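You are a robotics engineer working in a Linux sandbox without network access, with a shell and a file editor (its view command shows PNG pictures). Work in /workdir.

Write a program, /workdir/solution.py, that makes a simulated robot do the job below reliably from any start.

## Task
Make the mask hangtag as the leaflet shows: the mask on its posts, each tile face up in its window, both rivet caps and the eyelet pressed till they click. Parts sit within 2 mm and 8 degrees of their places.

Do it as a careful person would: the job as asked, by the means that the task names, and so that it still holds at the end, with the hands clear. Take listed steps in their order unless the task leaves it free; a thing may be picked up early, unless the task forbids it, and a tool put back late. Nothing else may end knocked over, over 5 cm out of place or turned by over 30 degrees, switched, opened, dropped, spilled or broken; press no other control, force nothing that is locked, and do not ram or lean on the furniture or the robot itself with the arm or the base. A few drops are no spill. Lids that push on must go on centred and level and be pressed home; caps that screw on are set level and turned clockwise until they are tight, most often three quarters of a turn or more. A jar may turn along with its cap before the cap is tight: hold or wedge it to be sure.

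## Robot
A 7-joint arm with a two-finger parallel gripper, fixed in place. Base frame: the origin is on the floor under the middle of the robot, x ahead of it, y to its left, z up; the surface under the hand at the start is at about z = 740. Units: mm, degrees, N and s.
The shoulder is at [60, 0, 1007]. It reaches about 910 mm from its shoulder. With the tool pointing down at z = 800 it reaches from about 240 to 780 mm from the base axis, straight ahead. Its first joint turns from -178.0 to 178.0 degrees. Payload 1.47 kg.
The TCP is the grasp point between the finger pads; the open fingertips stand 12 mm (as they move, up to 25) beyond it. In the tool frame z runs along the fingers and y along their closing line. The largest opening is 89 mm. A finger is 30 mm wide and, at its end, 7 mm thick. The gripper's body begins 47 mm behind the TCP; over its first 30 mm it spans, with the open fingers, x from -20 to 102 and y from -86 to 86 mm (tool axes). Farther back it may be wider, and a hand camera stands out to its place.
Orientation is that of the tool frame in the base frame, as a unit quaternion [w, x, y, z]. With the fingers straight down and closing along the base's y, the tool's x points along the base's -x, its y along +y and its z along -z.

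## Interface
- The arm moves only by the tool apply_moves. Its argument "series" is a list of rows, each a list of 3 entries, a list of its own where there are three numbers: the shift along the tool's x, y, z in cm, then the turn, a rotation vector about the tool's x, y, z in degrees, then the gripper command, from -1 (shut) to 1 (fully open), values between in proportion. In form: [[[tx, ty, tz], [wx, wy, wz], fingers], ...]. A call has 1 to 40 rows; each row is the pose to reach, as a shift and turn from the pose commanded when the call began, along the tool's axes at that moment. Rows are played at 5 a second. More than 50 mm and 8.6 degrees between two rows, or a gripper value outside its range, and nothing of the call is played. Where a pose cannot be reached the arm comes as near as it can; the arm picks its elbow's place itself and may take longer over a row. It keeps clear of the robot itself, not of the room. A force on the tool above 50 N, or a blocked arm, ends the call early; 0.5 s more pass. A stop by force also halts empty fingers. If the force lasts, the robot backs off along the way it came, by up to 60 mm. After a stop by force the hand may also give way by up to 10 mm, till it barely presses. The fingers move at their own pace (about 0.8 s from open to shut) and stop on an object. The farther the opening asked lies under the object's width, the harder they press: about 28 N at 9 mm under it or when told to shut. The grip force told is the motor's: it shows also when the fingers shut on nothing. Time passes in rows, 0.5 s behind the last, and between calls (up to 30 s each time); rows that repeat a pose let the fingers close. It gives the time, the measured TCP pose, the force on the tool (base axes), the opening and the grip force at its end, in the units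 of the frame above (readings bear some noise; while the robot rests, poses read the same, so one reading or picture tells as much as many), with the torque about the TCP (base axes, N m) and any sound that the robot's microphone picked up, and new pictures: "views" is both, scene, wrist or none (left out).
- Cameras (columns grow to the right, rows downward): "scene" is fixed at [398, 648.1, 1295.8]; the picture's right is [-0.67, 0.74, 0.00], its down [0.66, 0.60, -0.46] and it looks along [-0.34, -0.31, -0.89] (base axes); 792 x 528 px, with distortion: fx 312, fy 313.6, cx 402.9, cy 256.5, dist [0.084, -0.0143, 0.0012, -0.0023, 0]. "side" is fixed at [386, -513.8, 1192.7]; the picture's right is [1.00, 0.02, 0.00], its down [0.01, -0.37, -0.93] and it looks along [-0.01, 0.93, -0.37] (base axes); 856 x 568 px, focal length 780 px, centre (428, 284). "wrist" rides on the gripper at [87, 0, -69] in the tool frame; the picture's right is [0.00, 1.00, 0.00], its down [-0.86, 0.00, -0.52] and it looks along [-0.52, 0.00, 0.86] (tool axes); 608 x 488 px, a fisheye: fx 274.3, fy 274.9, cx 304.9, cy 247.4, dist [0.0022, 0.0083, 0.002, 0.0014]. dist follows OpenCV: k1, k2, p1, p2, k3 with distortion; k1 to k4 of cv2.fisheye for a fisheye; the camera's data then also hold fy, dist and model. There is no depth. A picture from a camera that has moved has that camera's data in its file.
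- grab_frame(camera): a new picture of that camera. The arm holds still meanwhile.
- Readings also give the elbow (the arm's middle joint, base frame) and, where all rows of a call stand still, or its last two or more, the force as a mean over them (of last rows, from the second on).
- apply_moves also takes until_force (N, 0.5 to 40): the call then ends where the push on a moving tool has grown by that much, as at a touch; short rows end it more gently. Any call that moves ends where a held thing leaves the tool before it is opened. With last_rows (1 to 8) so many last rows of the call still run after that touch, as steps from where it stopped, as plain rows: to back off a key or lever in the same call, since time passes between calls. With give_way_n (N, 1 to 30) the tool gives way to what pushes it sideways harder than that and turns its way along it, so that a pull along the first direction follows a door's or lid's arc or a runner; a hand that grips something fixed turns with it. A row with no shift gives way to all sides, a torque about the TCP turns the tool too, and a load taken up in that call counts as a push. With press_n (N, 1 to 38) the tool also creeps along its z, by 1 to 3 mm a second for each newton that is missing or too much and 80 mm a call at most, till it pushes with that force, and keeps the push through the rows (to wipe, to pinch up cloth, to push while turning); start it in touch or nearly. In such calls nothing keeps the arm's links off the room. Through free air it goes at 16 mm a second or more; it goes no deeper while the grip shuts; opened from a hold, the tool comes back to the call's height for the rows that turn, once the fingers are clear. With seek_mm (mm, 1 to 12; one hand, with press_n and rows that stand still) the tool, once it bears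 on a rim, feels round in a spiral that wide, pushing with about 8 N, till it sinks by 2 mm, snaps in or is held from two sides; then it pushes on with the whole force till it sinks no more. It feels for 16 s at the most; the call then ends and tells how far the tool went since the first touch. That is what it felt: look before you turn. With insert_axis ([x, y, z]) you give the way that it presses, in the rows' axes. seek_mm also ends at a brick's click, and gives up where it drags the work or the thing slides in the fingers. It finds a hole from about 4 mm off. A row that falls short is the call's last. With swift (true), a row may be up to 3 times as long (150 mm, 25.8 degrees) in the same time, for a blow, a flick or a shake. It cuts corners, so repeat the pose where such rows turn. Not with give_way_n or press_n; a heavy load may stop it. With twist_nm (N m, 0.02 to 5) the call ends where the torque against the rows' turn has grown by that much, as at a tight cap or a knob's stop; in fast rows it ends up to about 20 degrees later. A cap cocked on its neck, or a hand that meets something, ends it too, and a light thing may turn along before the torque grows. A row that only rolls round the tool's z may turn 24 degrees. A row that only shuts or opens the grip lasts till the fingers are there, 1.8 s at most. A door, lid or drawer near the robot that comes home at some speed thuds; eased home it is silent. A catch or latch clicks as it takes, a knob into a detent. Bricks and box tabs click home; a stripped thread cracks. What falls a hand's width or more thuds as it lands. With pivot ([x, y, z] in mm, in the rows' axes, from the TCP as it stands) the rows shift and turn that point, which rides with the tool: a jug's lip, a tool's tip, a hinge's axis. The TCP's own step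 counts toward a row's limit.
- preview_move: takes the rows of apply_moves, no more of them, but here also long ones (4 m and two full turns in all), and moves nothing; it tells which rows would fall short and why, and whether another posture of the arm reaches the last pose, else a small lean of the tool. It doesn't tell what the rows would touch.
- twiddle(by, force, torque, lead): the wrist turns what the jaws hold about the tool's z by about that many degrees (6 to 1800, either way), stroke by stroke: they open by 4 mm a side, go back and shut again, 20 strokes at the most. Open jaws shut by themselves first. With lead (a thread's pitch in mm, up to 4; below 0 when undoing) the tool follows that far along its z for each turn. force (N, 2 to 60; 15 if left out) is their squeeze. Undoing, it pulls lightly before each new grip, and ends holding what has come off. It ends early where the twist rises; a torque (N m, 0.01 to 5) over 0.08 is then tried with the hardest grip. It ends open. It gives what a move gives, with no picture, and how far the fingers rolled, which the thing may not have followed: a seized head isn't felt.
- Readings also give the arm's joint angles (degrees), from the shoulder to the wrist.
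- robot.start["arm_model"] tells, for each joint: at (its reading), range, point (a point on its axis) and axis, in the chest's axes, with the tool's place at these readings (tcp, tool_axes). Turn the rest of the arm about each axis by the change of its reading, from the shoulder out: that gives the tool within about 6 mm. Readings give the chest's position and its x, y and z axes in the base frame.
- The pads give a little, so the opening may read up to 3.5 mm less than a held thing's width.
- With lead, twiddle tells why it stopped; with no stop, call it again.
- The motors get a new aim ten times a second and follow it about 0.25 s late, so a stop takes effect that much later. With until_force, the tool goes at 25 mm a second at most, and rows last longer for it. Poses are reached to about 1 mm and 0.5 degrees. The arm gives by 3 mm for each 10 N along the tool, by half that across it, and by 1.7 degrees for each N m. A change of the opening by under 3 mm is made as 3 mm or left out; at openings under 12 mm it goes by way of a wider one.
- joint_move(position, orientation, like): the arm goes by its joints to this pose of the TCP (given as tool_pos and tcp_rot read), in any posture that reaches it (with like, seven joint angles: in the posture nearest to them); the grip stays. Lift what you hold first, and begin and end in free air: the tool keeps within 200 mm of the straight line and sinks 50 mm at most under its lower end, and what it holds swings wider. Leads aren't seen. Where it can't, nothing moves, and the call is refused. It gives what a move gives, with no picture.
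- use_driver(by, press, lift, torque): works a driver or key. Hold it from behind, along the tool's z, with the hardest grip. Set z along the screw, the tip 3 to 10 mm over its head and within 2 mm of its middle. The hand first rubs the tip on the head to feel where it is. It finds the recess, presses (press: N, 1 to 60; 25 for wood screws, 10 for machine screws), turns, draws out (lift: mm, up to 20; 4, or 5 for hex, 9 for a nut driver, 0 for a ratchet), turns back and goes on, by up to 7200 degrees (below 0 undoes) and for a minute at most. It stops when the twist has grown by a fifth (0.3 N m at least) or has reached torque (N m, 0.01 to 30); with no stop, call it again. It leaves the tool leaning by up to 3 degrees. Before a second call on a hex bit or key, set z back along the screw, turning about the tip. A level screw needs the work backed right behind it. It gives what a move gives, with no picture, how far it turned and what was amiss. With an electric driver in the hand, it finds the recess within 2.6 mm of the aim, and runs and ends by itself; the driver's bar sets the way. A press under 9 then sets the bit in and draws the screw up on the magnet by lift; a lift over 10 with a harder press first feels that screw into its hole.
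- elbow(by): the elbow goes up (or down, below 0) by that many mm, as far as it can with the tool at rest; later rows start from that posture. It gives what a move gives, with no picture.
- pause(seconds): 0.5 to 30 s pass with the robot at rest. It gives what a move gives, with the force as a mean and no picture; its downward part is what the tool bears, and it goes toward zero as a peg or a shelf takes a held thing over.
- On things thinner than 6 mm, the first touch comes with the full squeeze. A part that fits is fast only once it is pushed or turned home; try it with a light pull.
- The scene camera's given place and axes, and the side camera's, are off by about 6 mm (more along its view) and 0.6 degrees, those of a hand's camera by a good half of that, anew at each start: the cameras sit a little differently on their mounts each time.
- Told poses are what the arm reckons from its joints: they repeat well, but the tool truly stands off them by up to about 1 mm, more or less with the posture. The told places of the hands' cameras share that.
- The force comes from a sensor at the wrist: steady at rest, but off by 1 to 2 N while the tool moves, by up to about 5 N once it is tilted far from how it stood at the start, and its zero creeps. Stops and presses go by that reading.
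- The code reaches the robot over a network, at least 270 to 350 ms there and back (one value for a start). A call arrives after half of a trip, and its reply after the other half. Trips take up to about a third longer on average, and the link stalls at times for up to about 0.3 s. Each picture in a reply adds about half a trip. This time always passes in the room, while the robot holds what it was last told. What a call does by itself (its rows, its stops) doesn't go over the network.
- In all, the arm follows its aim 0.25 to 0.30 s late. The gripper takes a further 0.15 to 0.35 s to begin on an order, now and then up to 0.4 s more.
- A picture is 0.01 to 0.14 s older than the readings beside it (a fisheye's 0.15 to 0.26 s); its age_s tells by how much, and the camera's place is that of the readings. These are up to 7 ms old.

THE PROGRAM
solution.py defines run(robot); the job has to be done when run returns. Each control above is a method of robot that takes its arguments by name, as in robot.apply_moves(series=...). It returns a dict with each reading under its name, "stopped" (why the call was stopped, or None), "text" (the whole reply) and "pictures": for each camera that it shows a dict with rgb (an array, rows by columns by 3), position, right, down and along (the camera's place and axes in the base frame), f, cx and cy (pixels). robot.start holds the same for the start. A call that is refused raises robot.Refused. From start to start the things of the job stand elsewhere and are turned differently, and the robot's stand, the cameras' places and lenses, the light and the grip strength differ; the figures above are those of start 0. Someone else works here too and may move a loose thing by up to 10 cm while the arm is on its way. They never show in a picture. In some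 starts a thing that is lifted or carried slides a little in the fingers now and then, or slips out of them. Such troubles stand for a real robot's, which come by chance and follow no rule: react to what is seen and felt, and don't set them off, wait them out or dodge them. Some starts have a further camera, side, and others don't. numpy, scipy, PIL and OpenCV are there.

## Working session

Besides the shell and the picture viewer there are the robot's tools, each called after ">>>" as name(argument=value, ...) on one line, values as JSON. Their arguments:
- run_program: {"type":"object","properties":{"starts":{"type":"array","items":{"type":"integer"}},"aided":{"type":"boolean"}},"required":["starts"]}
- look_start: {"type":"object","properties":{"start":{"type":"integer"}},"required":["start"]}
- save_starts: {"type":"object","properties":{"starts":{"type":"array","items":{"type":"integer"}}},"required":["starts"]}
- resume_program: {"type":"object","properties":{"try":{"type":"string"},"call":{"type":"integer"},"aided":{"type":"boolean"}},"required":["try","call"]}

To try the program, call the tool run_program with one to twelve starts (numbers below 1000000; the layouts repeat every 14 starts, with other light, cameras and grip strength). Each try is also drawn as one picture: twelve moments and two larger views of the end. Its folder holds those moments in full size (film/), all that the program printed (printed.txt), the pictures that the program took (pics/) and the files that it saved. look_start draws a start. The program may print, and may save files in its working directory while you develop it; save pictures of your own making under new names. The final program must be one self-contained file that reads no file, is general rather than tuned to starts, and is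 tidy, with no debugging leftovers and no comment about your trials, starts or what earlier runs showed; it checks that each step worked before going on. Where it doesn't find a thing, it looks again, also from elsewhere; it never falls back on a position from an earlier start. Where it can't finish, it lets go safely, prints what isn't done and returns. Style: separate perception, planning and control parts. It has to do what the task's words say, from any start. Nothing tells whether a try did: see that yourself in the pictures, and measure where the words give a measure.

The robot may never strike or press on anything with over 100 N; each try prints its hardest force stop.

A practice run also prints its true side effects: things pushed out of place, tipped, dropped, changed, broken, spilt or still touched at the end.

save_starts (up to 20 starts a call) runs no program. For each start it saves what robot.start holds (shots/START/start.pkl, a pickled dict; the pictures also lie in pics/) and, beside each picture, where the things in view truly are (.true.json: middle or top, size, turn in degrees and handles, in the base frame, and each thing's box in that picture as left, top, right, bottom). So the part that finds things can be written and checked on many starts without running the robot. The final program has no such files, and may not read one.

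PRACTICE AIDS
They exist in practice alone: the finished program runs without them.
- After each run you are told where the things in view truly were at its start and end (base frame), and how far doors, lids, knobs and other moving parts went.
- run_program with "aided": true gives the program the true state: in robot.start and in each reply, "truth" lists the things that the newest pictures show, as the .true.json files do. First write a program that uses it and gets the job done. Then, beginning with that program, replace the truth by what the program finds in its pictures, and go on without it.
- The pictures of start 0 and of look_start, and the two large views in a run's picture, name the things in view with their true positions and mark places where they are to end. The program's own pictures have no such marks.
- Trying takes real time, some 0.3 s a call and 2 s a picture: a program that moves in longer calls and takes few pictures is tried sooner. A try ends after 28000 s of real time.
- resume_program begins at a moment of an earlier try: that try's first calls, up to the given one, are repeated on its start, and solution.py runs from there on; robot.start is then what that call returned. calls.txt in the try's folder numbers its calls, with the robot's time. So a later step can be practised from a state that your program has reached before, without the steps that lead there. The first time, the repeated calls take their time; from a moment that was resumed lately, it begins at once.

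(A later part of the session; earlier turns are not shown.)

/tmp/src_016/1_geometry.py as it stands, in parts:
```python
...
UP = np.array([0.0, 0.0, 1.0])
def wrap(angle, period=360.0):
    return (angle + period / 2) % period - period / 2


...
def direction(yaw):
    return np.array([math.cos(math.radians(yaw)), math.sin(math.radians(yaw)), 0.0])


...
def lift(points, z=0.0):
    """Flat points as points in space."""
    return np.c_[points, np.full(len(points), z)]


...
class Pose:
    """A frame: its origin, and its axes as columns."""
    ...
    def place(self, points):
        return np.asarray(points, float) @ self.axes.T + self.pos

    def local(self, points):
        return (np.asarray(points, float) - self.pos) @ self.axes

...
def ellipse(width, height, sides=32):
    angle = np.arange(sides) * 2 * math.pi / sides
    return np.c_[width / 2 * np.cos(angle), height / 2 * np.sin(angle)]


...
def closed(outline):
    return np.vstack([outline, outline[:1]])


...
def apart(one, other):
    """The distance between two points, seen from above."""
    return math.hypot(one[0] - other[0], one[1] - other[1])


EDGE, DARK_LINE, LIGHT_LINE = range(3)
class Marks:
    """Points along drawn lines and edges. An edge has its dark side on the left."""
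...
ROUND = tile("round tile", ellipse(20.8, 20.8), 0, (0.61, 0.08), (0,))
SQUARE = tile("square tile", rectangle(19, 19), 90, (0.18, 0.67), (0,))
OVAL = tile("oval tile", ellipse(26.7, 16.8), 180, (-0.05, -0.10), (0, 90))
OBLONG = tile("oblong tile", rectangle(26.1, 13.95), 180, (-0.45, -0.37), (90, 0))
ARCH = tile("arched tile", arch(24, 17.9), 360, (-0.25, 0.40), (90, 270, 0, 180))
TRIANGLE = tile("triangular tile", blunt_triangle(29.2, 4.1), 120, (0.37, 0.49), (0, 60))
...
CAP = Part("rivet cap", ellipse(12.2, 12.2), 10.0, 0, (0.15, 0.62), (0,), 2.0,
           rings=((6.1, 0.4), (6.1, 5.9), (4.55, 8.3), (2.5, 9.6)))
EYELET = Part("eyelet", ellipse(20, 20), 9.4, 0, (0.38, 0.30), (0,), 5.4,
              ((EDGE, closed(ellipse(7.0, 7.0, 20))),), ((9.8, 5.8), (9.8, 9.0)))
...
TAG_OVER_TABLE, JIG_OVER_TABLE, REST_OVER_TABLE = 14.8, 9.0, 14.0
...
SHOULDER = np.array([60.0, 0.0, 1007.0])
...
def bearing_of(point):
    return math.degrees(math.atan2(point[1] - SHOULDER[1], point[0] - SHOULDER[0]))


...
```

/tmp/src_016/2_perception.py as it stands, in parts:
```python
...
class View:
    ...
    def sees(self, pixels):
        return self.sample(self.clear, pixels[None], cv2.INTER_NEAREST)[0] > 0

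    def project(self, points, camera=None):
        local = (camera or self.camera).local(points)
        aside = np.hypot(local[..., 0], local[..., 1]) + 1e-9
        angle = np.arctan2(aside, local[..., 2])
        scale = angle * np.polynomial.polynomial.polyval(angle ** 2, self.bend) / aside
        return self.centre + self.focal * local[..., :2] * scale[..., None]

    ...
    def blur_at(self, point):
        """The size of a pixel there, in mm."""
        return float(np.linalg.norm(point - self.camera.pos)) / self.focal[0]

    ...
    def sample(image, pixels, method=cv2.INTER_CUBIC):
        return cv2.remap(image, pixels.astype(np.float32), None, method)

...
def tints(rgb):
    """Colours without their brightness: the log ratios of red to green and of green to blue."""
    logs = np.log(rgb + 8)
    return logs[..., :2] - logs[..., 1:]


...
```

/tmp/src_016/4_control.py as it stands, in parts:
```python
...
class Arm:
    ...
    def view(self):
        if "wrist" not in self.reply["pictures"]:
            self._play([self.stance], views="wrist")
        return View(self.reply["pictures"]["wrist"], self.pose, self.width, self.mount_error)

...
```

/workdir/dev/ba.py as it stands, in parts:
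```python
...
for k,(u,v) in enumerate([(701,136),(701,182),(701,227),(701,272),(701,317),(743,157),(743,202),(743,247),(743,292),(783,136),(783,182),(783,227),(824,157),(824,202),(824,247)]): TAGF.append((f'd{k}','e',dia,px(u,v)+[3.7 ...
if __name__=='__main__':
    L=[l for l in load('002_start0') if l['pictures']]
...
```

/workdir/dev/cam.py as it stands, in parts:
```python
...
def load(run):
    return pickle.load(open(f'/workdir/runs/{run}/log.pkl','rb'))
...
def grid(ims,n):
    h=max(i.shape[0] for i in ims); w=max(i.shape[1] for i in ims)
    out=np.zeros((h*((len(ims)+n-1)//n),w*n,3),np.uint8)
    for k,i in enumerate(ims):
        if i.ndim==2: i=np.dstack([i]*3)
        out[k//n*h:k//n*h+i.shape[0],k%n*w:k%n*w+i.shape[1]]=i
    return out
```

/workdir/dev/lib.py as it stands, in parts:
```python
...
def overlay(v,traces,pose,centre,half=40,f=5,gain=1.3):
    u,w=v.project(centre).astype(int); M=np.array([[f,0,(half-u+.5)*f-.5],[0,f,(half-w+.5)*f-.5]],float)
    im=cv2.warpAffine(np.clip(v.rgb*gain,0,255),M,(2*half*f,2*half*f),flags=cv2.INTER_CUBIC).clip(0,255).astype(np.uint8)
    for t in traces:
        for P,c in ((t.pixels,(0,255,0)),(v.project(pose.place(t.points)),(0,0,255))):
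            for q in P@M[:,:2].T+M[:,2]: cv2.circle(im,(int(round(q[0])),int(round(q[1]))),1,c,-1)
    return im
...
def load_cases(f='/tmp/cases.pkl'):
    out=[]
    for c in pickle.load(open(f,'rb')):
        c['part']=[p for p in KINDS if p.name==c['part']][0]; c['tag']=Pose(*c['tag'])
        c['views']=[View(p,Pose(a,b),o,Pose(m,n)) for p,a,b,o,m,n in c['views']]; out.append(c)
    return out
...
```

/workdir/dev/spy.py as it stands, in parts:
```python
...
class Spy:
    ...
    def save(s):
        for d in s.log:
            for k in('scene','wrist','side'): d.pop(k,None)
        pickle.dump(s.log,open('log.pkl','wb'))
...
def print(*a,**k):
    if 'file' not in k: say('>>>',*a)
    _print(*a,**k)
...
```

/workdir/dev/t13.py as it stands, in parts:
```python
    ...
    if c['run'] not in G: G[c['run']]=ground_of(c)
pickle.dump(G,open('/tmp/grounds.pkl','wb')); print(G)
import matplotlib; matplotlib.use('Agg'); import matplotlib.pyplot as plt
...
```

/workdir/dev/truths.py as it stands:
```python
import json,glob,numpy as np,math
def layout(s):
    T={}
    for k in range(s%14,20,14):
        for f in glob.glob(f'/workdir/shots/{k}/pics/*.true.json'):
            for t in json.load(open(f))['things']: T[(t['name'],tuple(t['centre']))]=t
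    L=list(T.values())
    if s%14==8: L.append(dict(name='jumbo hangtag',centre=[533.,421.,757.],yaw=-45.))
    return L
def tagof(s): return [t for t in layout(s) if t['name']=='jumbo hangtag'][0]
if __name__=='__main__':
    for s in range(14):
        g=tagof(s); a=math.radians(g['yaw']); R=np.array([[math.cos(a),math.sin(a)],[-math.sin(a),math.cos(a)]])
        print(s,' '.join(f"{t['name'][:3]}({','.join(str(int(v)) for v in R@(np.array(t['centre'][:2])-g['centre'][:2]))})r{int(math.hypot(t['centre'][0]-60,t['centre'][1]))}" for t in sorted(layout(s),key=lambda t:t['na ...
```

>>> run_program(starts=[101], aided=true)

```text
start 101: the program ran to its end; ended at 484 s after 188 calls; force stops 0; side effects: none; picture: runs/017_start101/film.png
truly, at the start (base frame, mm): chipboard mask middle [389.0, 615.0, 756.0], turned -45.0 degrees; round tile middle [556.0, 369.0, 745.0], turned 79.0 degrees; square tile middle [586.0, 339.0, 745.0], turned -82.0 degrees; oval tile middle [506.0, 284.0, 745.0], turned -144.0 degrees; oblong tile middle [763.0, 303.0, 745.0], turned 75.0 degrees; arched tile middle [637.0, 196.0, 745.0], turned 8.0 degrees; triangular tile middle [659.0, 252.0, 745.0], turned 58.0 degrees; rivet cap middle [300.0, 759.0, 745.0], turned 166.0 degrees; rivet cap middle [183.0, 514.0, 745.0], turned -92.0 degrees; eyelet middle [270.0, 672.0, 745.0], turned -51.0 degrees
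truly, at the end (base frame, mm): chipboard mask middle [455.0, 441.0, 757.0], turned -45.0 degrees; round tile middle [563.0, 471.0, 757.0], turned 80.0 degrees; square tile middle [544.0, 451.0, 757.0], turned -45.0 degrees; oval tile middle [523.0, 431.0, 757.0], turned 135.0 degrees; oblong tile middle [503.0, 412.0, 757.0], turned 135.0 degrees; arched tile middle [484.0, 392.0, 757.0], turned -45.0 degrees; triangular tile middle [462.0, 373.0, 757.0], turned 75.0 degrees; rivet cap middle [432.0, 418.0, 764.0], turned 179.0 degrees; rivet cap middle [475.0, 461.0, 764.0], turned -77.0 degrees; eyelet middle [562.0, 519.0, 755.0], turned 58.0 degrees; jumbo hangtag middle [499.0, 456.0, 757.0], turned -45.0 degrees; hangtag leaflet middle [745.0, 615.0, 873.0], turned -37.0 degrees
lower rivet cap: the fingers closed to 0 mm, not to 12 mm
lower rivet cap: stopped in row 3: the held thing left the tool; the commanded pose is now the measured one
lower rivet cap: the fingers closed to 0 mm, not to 12 mm
lower rivet cap: the fingers closed to 0 mm, not to 12 mm
lower rivet cap: stopped in row 3: the held thing left the tool; the commanded pose is now the measured one
lower rivet cap: the fingers closed to 0 mm, not to 12 mm
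lower rivet cap: stopped in row 3: the held thing left the tool; the commanded pose is now the measured one
The hangtag is complete.
```

```bash
cd /workdir/runs/017_start101 && sed -n '/lower rivet/,/round tile/p' notes.txt | cut -c1-200 | head -70; cat ../../dev/t11.py ../../dev/t10.py
```

```text
37 ===== lower rivet cap
37 plan shift cost 16.5 grip 225 pitch -26 tip 1.5 spare 14.0 rolls 27 26 [299.6 758.  739.7] [264.8 618.6 740.1]
42 >>> lower rivet cap: the fingers closed to 0 mm, not to 12 mm
43     ['stopped in row 3: the held thing left the tool; the commanded pose is now the measured one'] 0.0
43 >>> lower rivet cap: stopped in row 3: the held thing left the tool; the commanded pose is now the measured one
44 search [265.  648.4 859.7]
44 plan shift cost 16.5 grip 225 pitch -26 tip 1.5 spare 14.0 rolls 27 26 [302.7 760.2 739.5] [264.8 618.6 740.1]
48 >>> lower rivet cap: the fingers closed to 0 mm, not to 12 mm
50 search [266.8 647.8 859.7]
50 plan shift cost 16.5 grip 225 pitch -26 tip 1.5 spare 14.0 rolls 27 26 [305.  762.7 739.5] [264.8 618.6 740.1]
54 >>> lower rivet cap: the fingers closed to 0 mm, not to 12 mm
55     ['stopped in row 3: the held thing left the tool; the commanded pose is now the measured one'] 0.0
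55 >>> lower rivet cap: stopped in row 3: the held thing left the tool; the commanded pose is now the measured one
57 search [267.9 647.4 859.7]
57 plan shift cost 16.5 grip 225 pitch -26 tip 1.5 spare 14.0 rolls 27 26 [307.1 765.  739.4] [264.8 618.6 740.1]
61 >>> lower rivet cap: the fingers closed to 0 mm, not to 12 mm
62     ['stopped in row 3: the held thing left the tool; the commanded pose is now the measured one'] 0.0
62 >>> lower rivet cap: stopped in row 3: the held thing left the tool; the commanded pose is now the measured one
64 search [269.  647.1 859.7]
64 plan shift cost 16.5 grip 240 pitch -26 tip 1.5 spare 14.0 rolls 12 11 [309.2 768.8 739.5] [264.8 618.6 740.1]
72 plan seat cost 0.1 grip 180 pitch 0 tip 2.0 spare 14.0 rolls 71 33 [264.8 618.6 740.1] [430.3 416.7 758.9]
78   true [0.8 0.1 0.4] yaw 0 tilt 1 w 11.9
78 held [-0.2  0.5  0.3] yaw -0.0 31 0.60 free [-1.5  0.9  1.5] [-5.7 -2.7  0. ] 33
80 touch [-0.  -0.5  4.4]
81     ['the tool went since the first touch: [-1.6, -1.8, -1.2]', 'heard: snap', 'stopped in row 2: it sank and bears again, or is held from two sides; the commanded pose is now the measured o'] 11.9
81 seek [-1.6 -1.6  0.5]
83 ===== round tile
from lib import *
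# track one part through a run
r=sys.argv[1]; name=sys.argv[2]; a,b=map(int,sys.argv[3:5])
L=load(r)
for k in range(a,min(b,len(L)-1)+1):
    l=L[k]; print(k,l['tool_pos'],l['width'],l['time_s'],(l['stopped'] or '')[:50],[(t['centre'],t['tilt'],t['yaw']) for t in l.get('truth',[]) if name in t['name']])
from lib import *
ims=[]
for arg in sys.argv[1:]:
    r,name,ks=arg.split(':'); L=load(r); mp,ma,tp,ty=L[0]['cal']; m=Pose(mp,ma)
    for k in map(int,ks.split(',')):
        while not L[k]['pictures']: k+=1
        v=mkview(L[k],m); t=[t for t in L[k]['truth'] if name in t['name']]
        if not t: continue
        t=max(t,key=lambda t:t['tilt'])
        ims.append(overlay(v,[],I,np.array(t['centre']),half=36,f=4))
save('a1.png',grid(ims,5))
```

```bash
cd /workdir/dev && python3 - <<'E'
from lib import *
L=load('017_start101')
for k in range(38,72):
    l=L[k]; q=l['tcp_rot']; P=Pose(np.array(l['tool_pos']),Rotation.from_quat([*q[1:],q[0]]).as_matrix())
    t=[t for t in l.get('truth',[]) if 'cap' in t['name'] and t['centre'][1]>700]
    print(k,l['tool_pos'],l['width'],np.array(l['wrist_force']),np.array(l['joint angles']).round(),[(P.local(x['centre']),x['centre'],x['tilt']) for x in t])
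ims=[]
mp,ma,tp,ty=L[0]['cal']
for k in (38,39,44,45,65,66):
    if L[k]['pictures']: ims.append(L[k]['pictures']['wrist']['rgb'])
save('a1.png',grid(ims,3))
E
```

```text
38 [475.0, 460.7, 804.4] 18.4 [ 0.   0.3 -0.1] [ 58.  40. -12.  88.  10.  53.  27.] [(array([ -91.46, -333.64,   58.76]), [300.0, 759.0, 745.0], 0)]
39 [296.3, 755.5, 815.0] 26.5 [0.4 0.2 0.5] [ 80.  63. -10.  53.  -7.  41.  37.] [(array([-26.47,   0.29,  65.  ]), [300.0, 759.0, 745.0], 0)]
40 [296.0, 754.9, 782.6] 26.5 [0.1 0.3 0.8] [ 80.  67. -10.  53.  -8.  39.  38.] [(array([-11.38,  -0.01,  36.29]), [300.0, 759.0, 745.0], 0)]
41 [296.0, 754.9, 770.0] 26.5 [0.2 0.5 0.8] [ 80.  68. -10.  52.  -8.  38.  38.] [(array([-5.84, -0.03, 24.97]), [300.0, 759.0, 745.0], 0)]
42 [296.0, 755.4, 773.0] 0.0 [ 0.  -0.4  3.3] [ 80.  68. -10.  53.  -8.  38.  38.] [(array([-4.43, -0.37, 29.05]), [302.0, 762.0, 745.0], 0)]
43 [295.9, 754.0, 804.9] 0.0 [0.3 0.7 1.2] [ 80.  64. -10.  54.  -8.  40.  37.] [(array([-17.36,  -1.25,  58.19]), [302.0, 762.0, 745.0], 0)]
44 [265.2, 648.2, 859.8] 88.8 [0.4 0.2 0.2] [69. 49.  5. 62. -4. 69.  2.] [(array([119.51,   1.39, 114.89]), [302.0, 762.0, 745.0], 0)]
45 [299.7, 757.8, 815.1] 26.5 [0.  0.4 0.8] [ 79.  65.  -8.  51. -10.  43.  37.] [(array([-26.73,  -1.47,  64.96]), [302.0, 762.0, 745.0], 0)]
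46 [298.7, 756.8, 781.9] 26.5 [0.1 0.4 0.6] [ 79.  68.  -8.  51. -10.  40.  39.] [(array([-10.76,  -1.41,  35.8 ]), [302.0, 762.0, 745.0], 0)]
47 [298.3, 757.8, 770.3] 26.5 [-0.2  0.2  1. ] [ 79.  69.  -8.  50. -10.  40.  39.] [(array([-6.1 , -0.43, 25.18]), [302.0, 762.0, 745.0], 0)]
48 [298.5, 758.3, 773.0] 0.0 [-0.4  0.1  4.1] [ 79.  69.  -8.  50. -10.  40.  39.] [(array([-4.6 ,  0.58, 28.94]), [305.0, 764.0, 745.0], 0)]
49 [298.4, 757.3, 805.8] 0.0 [-0.1  0.1  0.5] [ 79.  66.  -8.  51. -10.  42.  38.] [(array([-18.18,  -0.18,  58.78]), [305.0, 764.0, 745.0], 0)]
50 [266.3, 647.5, 859.8] 88.8 [0.1 0.  0.1] [68. 50.  7. 62. -6. 69.  3.] [(array([123.21,   1.16, 114.31]), [305.0, 764.0, 745.0], 0)]
51 [302.3, 760.1, 815.3] 25.9 [-0.2  0.3  0.4] [ 78.  66.  -8.  49. -10.  44.  38.] [(array([-26.85,  -1.07,  65.13]), [305.0, 764.0, 745.0], 0)]
52 [300.4, 759.7, 782.5] 25.9 [0.  0.6 0.4] [ 79.  69.  -8.  48. -10.  41.  39.] [(array([-10.91,   0.08,  36.43]), [305.0, 764.0, 745.0], 0)]
53 [301.0, 760.6, 770.2] 25.9 [0.1 0.4 0.6] [ 78.  71.  -8.  47. -10.  41.  39.] [(array([-6.43,  0.33, 24.92]), [305.0, 764.0, 745.0], 0)]
54 [300.5, 760.3, 773.2] 0.0 [-0.1 -0.1  3.7] [ 78.  70.  -8.  48. -10.  40.  38.] [(array([-4.06, -0.12, 29.43]), [307.0, 767.0, 745.0], 0)]
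55 [300.2, 759.9, 804.2] 0.0 [-0.5  0.5  0.6] [ 78.  67.  -7.  49. -10.  43.  38.] [(array([-17.12,  -0.24,  57.51]), [307.0, 767.0, 745.0], 0)]
56 [300.5, 759.7, 805.6] 0.0 [-0.1  0.6  0.7] [ 78.  67.  -7.  49. -10.  43.  38.] [(array([-17.77,  -0.7 ,  58.75]), [307.0, 767.0, 745.0], 0)]
57 [268.1, 647.7, 859.8] 88.8 [0.2 0.4 0.2] [68. 50.  8. 62. -6. 69.  3.] [(array([125.34,   1.06, 114.95]), [307.0, 767.0, 745.0], 0)]
58 [304.7, 762.1, 815.2] 26.5 [-0.2  0.6  0.9] [ 77.  67.  -6.  46. -12.  45.  38.] [(array([-26.45,  -1.97,  65.22]), [307.0, 767.0, 745.0], 0)]
59 [302.3, 762.4, 782.4] 26.5 [0.1 0.4 0.4] [ 78.  70.  -6.  46. -12.  42.  39.] [(array([-10.56,   0.03,  36.48]), [307.0, 767.0, 745.0], 0)]
60 [302.9, 762.9, 769.9] 26.5 [0.  0.6 0.3] [ 77.  72.  -6.  44. -12.  42.  39.] [(array([-5.57,  0.05, 24.95]), [307.0, 767.0, 745.0], 0)]
61 [302.6, 763.7, 773.0] 0.0 [0.1 0.1 4.2] [ 77.  72.  -6.  44. -12.  42.  39.] [(array([-4.12,  0.16, 29.11]), [309.0, 770.0, 745.0], 0)]
62 [302.8, 762.9, 803.6] 0.0 [0.  0.4 0.3] [ 77.  69.  -5.  45. -11.  45.  38.] [(array([-16.93,  -0.51,  56.88]), [309.0, 770.0, 745.0], 0)]
63 [302.9, 763.1, 805.8] 0.0 [-0.1  0.7  0.6] [ 77.  68.  -5.  45. -11.  45.  38.] [(array([-18.08,  -0.43,  58.77]), [309.0, 770.0, 745.0], 0)]
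64 [269.1, 646.9, 860.0] 88.3 [0. 0. 0.] [67. 50.  9. 61. -7. 69.  3.] [(array([129.73,  -0.1 , 114.64]), [309.0, 770.0, 745.0], 0)]
65 [306.8, 765.4, 815.3] 26.5 [-0.1  0.3  0.4] [ 72.  65.   2.  50. -12.  40.  20.] [(array([-26.28,  -0.65,  65.4 ]), [309.0, 770.0, 745.0], 0)]
66 [306.8, 764.6, 782.5] 26.5 [0.1 0.3 0.4] [ 72.  68.   2.  50. -12.  37.  21.] [(array([-11.27,  -0.93,  36.23]), [309.0, 770.0, 745.0], 0)]
67 [306.6, 765.4, 769.9] 26.5 [-0.1  0.2  0.6] [ 72.  70.   2.  49. -12.  36.  21.] [(array([-6.27, -0.32, 24.65]), [309.0, 770.0, 745.0], 0)]
68 [306.6, 765.4, 770.0] 11.9 [0.  0.2 0.8] [ 72.  70.   2.  49. -12.  36.  21.] [(array([-6.31, -0.32, 24.74]), [309.0, 770.0, 745.0], 1)]
69 [263.0, 615.6, 793.1] 11.9 [0.2 0.2 0.5] [ 74.  35.  -3. 109. -18.  11.  29.] []
70 [262.9, 615.8, 770.1] 11.9 [0.1 0.1 1.2] [ 74.  38.  -4. 108. -18.   9.  30.] []
71 [262.9, 615.8, 770.1] 24.0 [0.1 0.4 0.6] [ 74.  38.  -4. 108. -18.   9.  30.] []
```

```bash
cd /workdir/dev && python3 - <<'E'
from lib import *
C=load_cases()
ims=[]
for k,c in enumerate(C):
    v=c['views'][1]
    im=overlay(v,[],I,np.array(c['truth']['centre']),half=32,f=2,gain=1.15); cv2.putText(im,'%d:%d'%(k,c['truth']['tilt']),(2,12),0,.45,(255,0,0),1); ims.append(im)
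save('a1.png',grid(ims,12))
print([(k,c['part'].name[:5],c['truth']['tilt']) for k,c in enumerate(C)])
print(C[0]['truth'])
print(pickle.load(open('/tmp/grounds.pkl','rb')))
E
```

```text
[(0, 'rivet', 90), (1, 'rivet', 180), (2, 'round', 0), (3, 'round', 180), (4, 'oval ', 0), (5, 'oval ', 0), (6, 'squar', 0), (7, 'trian', 0), (8, 'arche', 0), (9, 'arche', 180), (10, 'oblon', 90), (11, 'oblon', 0), (12, 'eyele', 46), (13, 'eyele', 47), (14, 'rivet', 180), (15, 'rivet', 90), (16, 'round', 0), (17, 'round', 0), (18, 'oval ', 0), (19, 'squar', 0), (20, 'squar', 0), (21, 'arche', 0), (22, 'arche', 0), (23, 'oblon', 180), (24, 'oblon', 180), (25, 'rivet', 90), (26, 'rivet', 151), (27, 'rivet', 180), (28, 'rivet', 90), (29, 'round', 0), (30, 'round', 0), (31, 'oval ', 90), (32, 'oval ', 90), (33, 'squar', 0), (34, 'squar', 180), (35, 'trian', 0), (36, 'trian', 0), (37, 'arche', 180), (38, 'arche', 0), (39, 'oblon', 0), (40, 'eyele', 0), (41, 'eyele', 46), (42, 'rivet', 90), (43, 'rivet', 90), (44, 'round', 0), (45, 'round', 90), (46, 'oval ', 180), (47, 'squar', 0), (48, 'squar', 0), (49, 'trian', 0), (50, 'trian', 90), (51, 'arche', 0), (52, 'oval ', 87), (53, 'squar', 0), (54, 'trian', 0), (55, 'arche', 0), (56, 'eyele', 145), (57, 'rivet', 0), (58, 'oval ', 15), (59, 'squar', 0), (60, 'trian', 0), (61, 'arche', 0), (62, 'oblon', 0), (63, 'eyele', 0), (64, 'rivet', 90), (65, 'oval ', 90), (66, 'squar', 91), (67, 'trian', 25), (68, 'eyele', 5)]
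{'name': 'rivet cap', 'centre': [169.0, 481.0, 746.0], 'size': [12.0, 12.0, 10.0], 'yaw': -119.0, 'tilt': 90, 'foot_top_z': [737.0, 755.0]}
{'014_start44': array([0.12, 0.23], dtype=float32), '014_start46': array([0.12, 0.26], dtype=float32), '014_start48': array([0.09, 0.23], dtype=float32), '014_start53': array([0.12, 0.21], dtype=float32), '015_start43': array([0.13, 0.25], dtype=float32), '015_start47': array([0.14, 0.25], dtype=float32), '015_start55': array([0.11, 0.24], dtype=float32)}
```

View /workdir/v/a1.png

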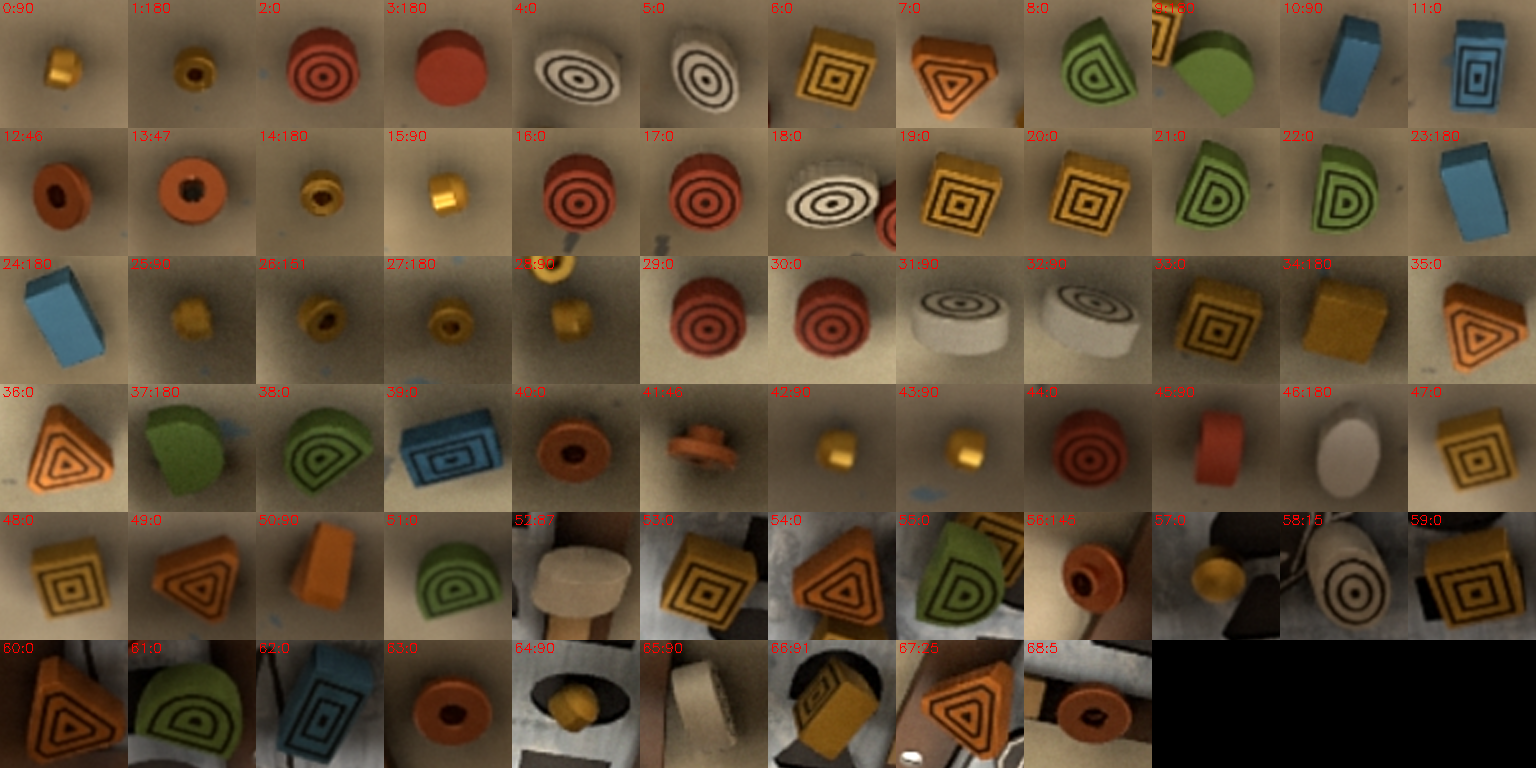

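```bash
cd /workdir/dev && python3 - <<'E'
from lib import *
for d in sorted(glob.glob('/workdir/runs/01[2345]_*')):
    r=d.split('/')[-1]
    try: L=load(r)
    except Exception: continue
    seen=set()
    for k,l in enumerate(L):
        q=l['tcp_rot']; A=Rotation.from_quat([*q[1:],q[0]]).as_matrix()
        h=math.degrees(math.atan2(-A[0,1],A[1,1])); p=math.degrees(math.asin(A[:,2]@direction(h)))
        bad='out of reach' in l['text']
        if (p<-55 and l['tool_pos'][2]<790) or bad:
            pos=np.array(l['tool_pos']); key=(round(apart(pos,SHOULDER)/30),round(wrap(bearing_of(pos)-180-h)/10),bad)
            if key in seen: continue
            seen.add(key)
            print(r,k,'r %d roll %d pitch %d z %d'%(apart(pos,SHOULDER),wrap(bearing_of(pos)-180-h),p,pos[2]),np.array(l['joint angles']).round().astype(int),[x[:110] for x in l['text'].split('\n') if 'out of reach' in x])
print(L[0]['arm_model'])
E
```

```text
012_start22 16 r 364 roll 79 pitch -59 z 762 [ 40  25  -1 136 -62  67 161] []Traceback (most recent call last):
  File "<stdin>", line 8, in <module>
KeyError: 'tcp_rot'
```

```bash
cd /workdir/dev && python3 - <<'E'
from lib import *
for d in sorted(glob.glob('/workdir/runs/01[2345]_*')):
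    r=d.split('/')[-1]
    try: L=load(r)
    except Exception: continue
    seen=set()
    for k,l in enumerate(L):
        if 'tcp_rot' not in l: continue
        q=l['tcp_rot']; A=Rotation.from_quat([*q[1:],q[0]]).as_matrix()
        h=math.degrees(math.atan2(-A[0,1],A[1,1])); p=math.degrees(math.asin(A[:,2]@direction(h)))
        bad='out of reach' in l['text']
        if (p<-55 and l['tool_pos'][2]<790) or bad:
            pos=np.array(l['tool_pos']); key=(round(apart(pos,SHOULDER)/50),round(wrap(bearing_of(pos)-180-h)/10),bad)
            if key in seen: continue
            seen.add(key)
            print(r,k,'r %d roll %d pitch %d z %d'%(apart(pos,SHOULDER),wrap(bearing_of(pos)-180-h),p,pos[2]),np.array(l['joint angles']).round().astype(int),[x[:110] for x in l['text'].split('\n') if 'out of reach' in x])
print(L[0]['arm_model'])
E
```

```text
012_start22 16 r 364 roll 79 pitch -59 z 762 [ 40  25  -1 136 -62  67 161] []
012_start22 42 r 365 roll 44 pitch -59 z 763 [ -19   24   52  157 -109   75  165] []
012_start22 46 r 365 roll 45 pitch -68 z 761 [ -14   35   51  156 -111   92  170] []
012_start22 59 r 364 roll -60 pitch -60 z 762 [  14   23  -33  148   89   72 -166] []
013_start22 31 r 551 roll 80 pitch -59 z 770 [ 64  58 -48 104 -24  49 122] []
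013_start22 49 r 551 roll -80 pitch -74 z 780 [ -56   65   47   98   33   60 -131] []
013_start22 57 r 551 roll 109 pitch -75 z 782 [ 42  81 -39  52 -19 102 126] []
013_start22 64 r 552 roll 44 pitch -74 z 781 [  47   40  -25  123 -102   55  164] []
014_start44 23 r 490 roll -75 pitch -59 z 774 [   1   55   57  122   24   39 -123] []
014_start44 40 r 490 roll -74 pitch -61 z 780 [  42   35   12  118   64   64 -148] []
014_start44 58 r 480 roll 75 pitch -59 z 775 [ 63  36 -26 121 -57  56 145] []
014_start44 168 r 501 roll 74 pitch -61 z 785 [ 75  45 -45 118 -43  48 135] []
014_start44 184 r 427 roll -75 pitch -59 z 774 [  -3   28   -3  129   69   68 -156] []
014_start44 196 r 427 roll -74 pitch -61 z 782 [ -19   28   12  130   64   64 -153] []
014_start46 21 r 424 roll 74 pitch -60 z 774 [ 90  28  10 130 -71  70 157] []
014_start46 57 r 380 roll 75 pitch -60 z 774 [ 67  28  36 137 -76  80 163] []
014_start46 103 r 452 roll -74 pitch -60 z 774 [  -6   31   -8  125   72   70 -154] []
014_start46 115 r 452 roll -75 pitch -62 z 780 [ -20   30    6  125   67   66 -152] []
014_start46 133 r 400 roll -75 pitch -59 z 774 [  30   26   22  135   61   58 -154] []
014_start46 149 r 401 roll -74 pitch -61 z 776 [  57   26   -6  134   70   70 -159] []
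014_start46 164 r 479 roll 74 pitch -59 z 773 [112  34 -16 120 -63  60 148] []
014_start46 165 r 479 roll 75 pitch -59 z 773 [112  34 -16 120 -63  60 148] []
014_start48 22 r 510 roll 75 pitch -59 z 775 [105  60 -58 118 -17  38 117] []
014_start48 55 r 471 roll 75 pitch -60 z 774 [ 75  35 -25 122 -59  56 146] []
014_start48 69 r 471 roll 74 pitch -62 z 788 [ 54  31   0 121 -69  69 151] []
014_start48 81 r 579 roll 75 pitch -60 z 775 [106  45  -9  98 -63  64 138] []
014_start48 112 r 575 roll -75 pitch -59 z 775 [  44   48   25  100   52   56 -134] []
014_start48 124 r 574 roll -75 pitch -61 z 780 [  36   51   34  101   46   54 -131] []
014_start48 163 r 635 roll 75 pitch -59 z 775 [107  54 -12  83 -58  65 130] []
014_start48 221 r 535 roll 75 pitch -59 z 775 [107  40  -7 108 -65  64 144] []
014_start48 241 r 521 roll -74 pitch -59 z 775 [   0   39   16  112   61   60 -143] []
014_start53 24 r 458 roll -75 pitch -59 z 775 [  -3   31    2  124   68   66 -152] []
014_start53 51 r 469 roll -74 pitch -59 z 775 [ -16   33   20  122   61   58 -148] []
014_start53 79 r 400 roll -74 pitch -59 z 775 [   4   25   -2  134   69   67 -158] []
014_start53 98 r 508 roll 74 pitch -59 z 775 [109  36 -11 114 -64  62 146] []
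014_start53 176 r 502 roll 41 pitch 0 z 817 [ 58  86 -94  84 -93 -95 175] ['out of reach, approached as far as the arm can: row 19 (row 19: joint 6, 7 at its end (1 is at the shoulder); ']
{'at': [51.05, -14.15, -14.56, 113.53, -3.59, 80.2, -142.46], 'range': [[-175.0, 175.0], [-116.0, 118.0], [-175.0, 175.0], [-3.0, 181.0], [-175.0, 175.0], [-95.0, 178.0], [-175.0, 175.0]], 'point': [[60.0, 0.0, 0.0], [60.0, 0.0, 0.0], [15.0, -55.7, 284.1], [56.2, -25.7, 296.5], [337.3, 184.1, 314.4], [337.3, 184.1, 314.4], [397.5, 230.4, 217.4]], 'axis': [[0.0, 0.0, 1.0], [-0.7777, 0.6286, 0.0], [-0.1537, -0.1901, 0.9697], [-0.5995, 0.798, 0.0614], [0.7815, 0.6002, -0.1703], [-0.6092, 0.793, -0.0004], [0.0001, -0.0004, -1.0]], 'slides': [False, False, False, False, False, False, False], 'tcp': [397.6, 230.3, 67.6], 'tool_axes': [[-1.0, 0.0002, -0.0001], [0.0002, 1.0, -0.0004], [0.0001, -0.0004, -1.0]]}
```

```bash
cd /workdir/dev && cat > f1.py <<'E'
from lib import *
EYE_RINGS=EYELET.rings+((4.6,0.0),)
def body(part):
    rings=EYE_RINGS if part is EYELET else part.rings
    if rings: return np.vstack([lift(ellipse(2*r,2*r,32),z) for r,z in rings])
    return part.hull
BACK_MARKS={CAP:Marks([(EDGE,closed(ellipse(6.2,6.2,16))[::-1])],0.0,1.2),EYELET:Marks([(EDGE,closed(ellipse(7,7,16))[::-1])],0.0,1.2)}

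def hue(view):
    return tints(cv2.GaussianBlur(view.rgb,(0,0),0.7))

def locate(views,part,near,table,ground):
    ticks=np.arange(-20,20.1,1.0)
    pts=np.stack(np.meshgrid(near[0]+ticks,near[1]+ticks,table+np.arange(3,36.0),indexing='ij'),-1).reshape(len(ticks),-1,3)
    score=1
    for v in views:
        like=np.exp(-((hue(v)-ground-part.tint)**2).sum(-1)/(2*(0.07 if part is OVAL else 0.22)**2)).astype(np.float32)
        s=0.4*part.radius/v.blur_at(near)
        like=cv2.GaussianBlur(like,(0,0),s)-0.6*cv2.GaussianBlur(like,(0,0),2.5*s)
        score=score*np.maximum(v.sample(like,v.project(pts),cv2.INTER_LINEAR),0)
    return pts.reshape(-1,3)[score.argmax()],score.max()**(1/len(views))

def stand_out(view,part,centre):
    mid=view.project(centre); mm=1/view.blur_at(centre)
    rgb=cv2.GaussianBlur(view.rgb,(0,0),0.6)
    feat=np.dstack([tints(rgb),0.12*np.log(rgb.sum(-1)+20)]).astype(np.float32)
    def at(radii): return view.sample(feat,(mid+np.vstack([ellipse(2*r*mm,2*r*mm,n) for r,n in radii]))[None],cv2.INTER_LINEAR)[0]
    R=np.linalg.norm(body(part)-UP*part.height/2,axis=1).max()
    own=at([(r,16) for r in (1,2,3,4,4.7)]); other=at([(R*1.15+k,64) for k in (2,5)])
    rows,cols=np.nonzero(cv2.circle(np.zeros(view.grey.shape,np.uint8),tuple(int(x) for x in mid),int((R*1.15+6)*mm),1,-1))
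    from scipy.spatial import cKDTree
    a=cKDTree(own).query(feat[rows,cols],[8])[0][:,0]; b=cKDTree(other).query(feat[rows,cols],[8])[0][:,0]
    im=np.zeros(view.grey.shape,np.float32); im[rows,cols]=b/(a+b+1e-6)
    return im

if __name__=='__main__':
    C=load_cases(); G=pickle.load(open('/tmp/grounds.pkl','rb')); rng=np.random.default_rng(0); ims=[]; out=[]
    for k,c in enumerate(C):
        t=np.array(c['truth']['centre'],float); table=c['tag'].pos[2]-TAG_OVER_TABLE
        p,s=locate(c['views'],c['part'],t+np.r_[rng.uniform(-8,8,2),0],table,G[c['run']])
        out.append('%d:%.1f/%.2f'%(k,np.linalg.norm(p-t),s))
        v=c['views'][1]; v2=copy.copy(v); v2.rgb=np.dstack([stand_out(v,c['part'],p)*255]*3)
        im=overlay(v2,[],I,t,half=32,f=2,gain=1); cv2.putText(im,'%d:%d'%(k,c['truth']['tilt']),(2,12),0,.45,(255,0,0),1); ims.append(im)
    print(' '.join(out)); save('a1.png',grid(ims,12))
E
time python3 f1.py
```

```text
0:3.9/0.51 1:3.9/0.40 2:3.5/0.65 3:4.4/0.58 4:6.5/0.38 5:6.7/0.38 6:2.5/0.56 7:4.9/0.54 8:2.9/0.61 9:2.7/0.60 10:1.8/0.58 11:1.1/0.62 12:3.8/0.35 13:1.8/0.46 14:2.6/0.44 15:4.1/0.51 16:2.9/0.66 17:3.0/0.66 18:3.1/0.37 19:1.1/0.53 20:1.2/0.54 21:1.7/0.60 22:1.7/0.59 23:1.0/0.61 24:0.9/0.62 25:4.0/0.47 26:3.0/0.44 27:4.1/0.43 28:4.2/0.45 29:3.2/0.66 30:3.7/0.66 31:6.1/0.41 32:7.2/0.38 33:1.9/0.56 34:2.1/0.52 35:3.2/0.57 36:2.7/0.58 37:3.0/0.59 38:1.4/0.59 39:1.4/0.61 40:4.4/0.43 41:1.7/0.40 42:4.8/0.51 43:4.9/0.51 44:3.4/0.54 45:3.4/0.48 46:5.7/0.38 47:2.5/0.62 48:2.3/0.61 49:4.1/0.50 50:4.6/0.33 51:2.6/0.62 52:29.0/0.42 53:1.2/0.58 54:4.4/0.50 55:1.8/0.59 56:12.0/0.33 57:1.5/0.47 58:18.0/0.32 59:0.5/0.58 60:3.0/0.48 61:0.5/0.58 62:2.3/0.55 63:3.0/0.43 64:1.6/0.52 65:4.9/0.24 66:1.0/0.51 67:3.1/0.49 68:5.4/0.43
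real	0m10.102s
user	0m8.425s
sys	0m1.939s
```

View /workdir/v/a1.png

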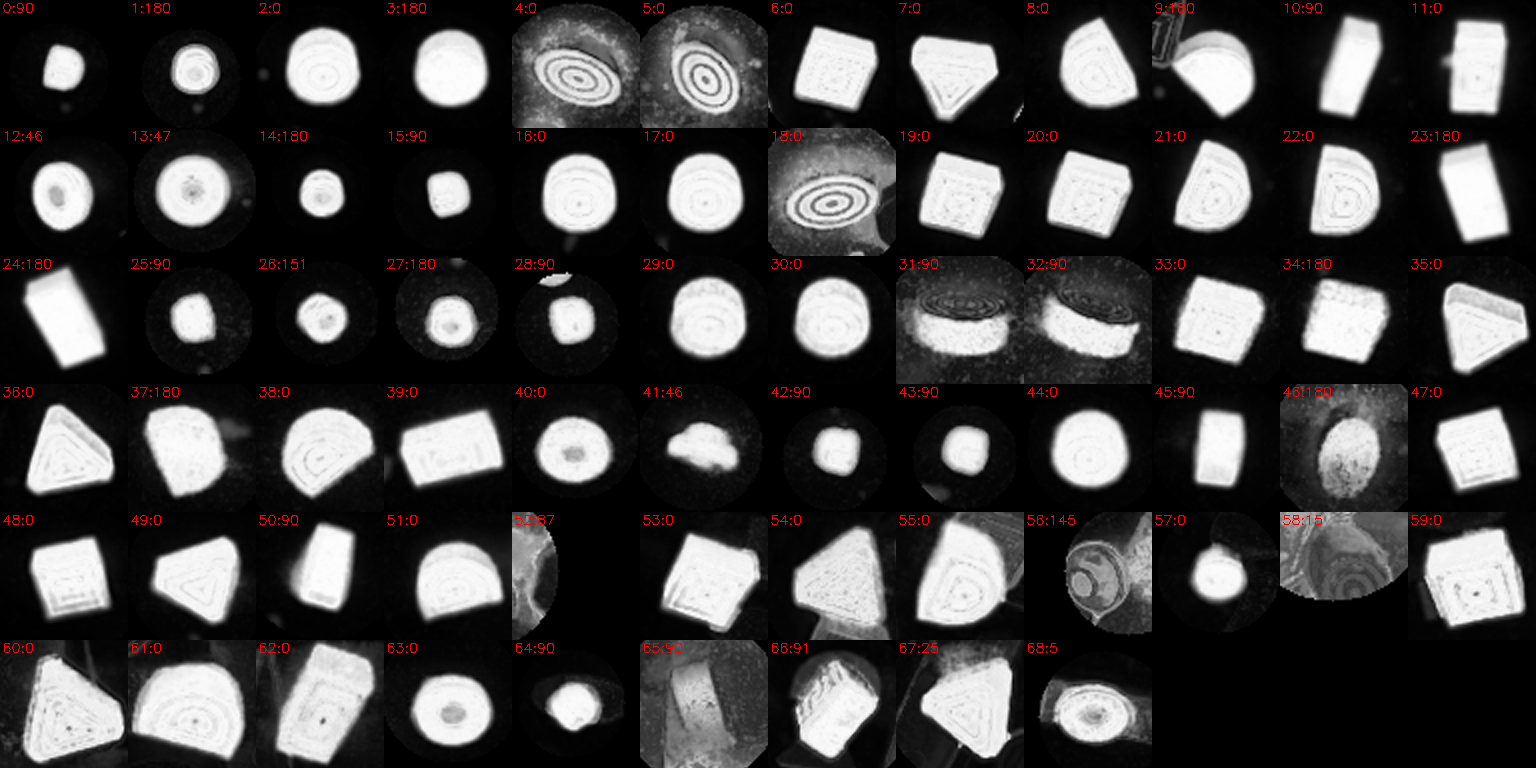

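```bash
cd /workdir/dev && cat > f2.py <<'E'
from f1 import *
C=load_cases(); G=pickle.load(open('/tmp/grounds.pkl','rb'))
W=800; img=np.full((W,W,3),255,np.uint8)
def put(t,col,r=1):
    for a,b in t: cv2.circle(img,(int(330+a*380),int(520-b*380)),r,col,-1)
cols={ROUND:(255,0,0),SQUARE:(200,200,0),OVAL:(0,0,0),OBLONG:(0,0,255),ARCH:(0,160,0),TRIANGLE:(255,140,0),CAP:(0,200,200),EYELET:(200,0,200)}
rng=np.random.default_rng(0); acc={}
for c in C:
    t=np.array(c['truth']['centre'],float); g=G[c['run']]
    for v in c['views']:
        h=(hue(v)-g).astype(np.float32); R=4.5/v.blur_at(t)
        s=v.sample(h,(v.project(t)+np.vstack([ellipse(2*R*k,2*R*k,8) for k in(.6,.8,1)]))[None])[0]
        put(s[::2],cols[c['part']]); acc.setdefault(c['part'].name,[]).append(np.median(s,0))
        for name,P,col in (('tag',[(x,y,0) for x in(10,0,-5) for y in (20,40,60)],(150,150,150)),('jig',[(x,y,-5.8) for x in(-69,69) for y in (-100,-60,60,100)],(120,70,30))):
            px=v.project(c['tag'].place(P)); px=px[v.sees(px)]
            if len(px): s=v.sample(h,px[None])[0]; put(s,col); acc.setdefault(name,[]).append(np.median(s,0))
for k,a in acc.items(): print(k,np.median(a,0),np.std(a,0))
for p in cols: cv2.circle(img,(int(330+p.tint[0]*380),int(520-p.tint[1]*380)),9,cols[p],2)
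cv2.drawMarker(img,(330,520),(0,0,0))
save('a1.png',img)
E
python3 f2.py
```

```text
rivet cap [0.25 0.8 ] [0.02 0.05]
tag [-0.13 -0.23] [0.05 0.09]
jig [0.18 0.06] [0.04 0.04]
round tile [0.66 0.11] [0.05 0.05]
oval tile [-0.   -0.05] [0.02 0.03]
square tile [0.22 0.67] [0.02 0.1 ]
triangular tile [0.44 0.54] [0.03 0.1 ]
arched tile [-0.24  0.41] [0.02 0.05]
oblong tile [-0.46 -0.38] [0.05 0.03]
eyelet [0.53 0.39] [0.08 0.08]
```

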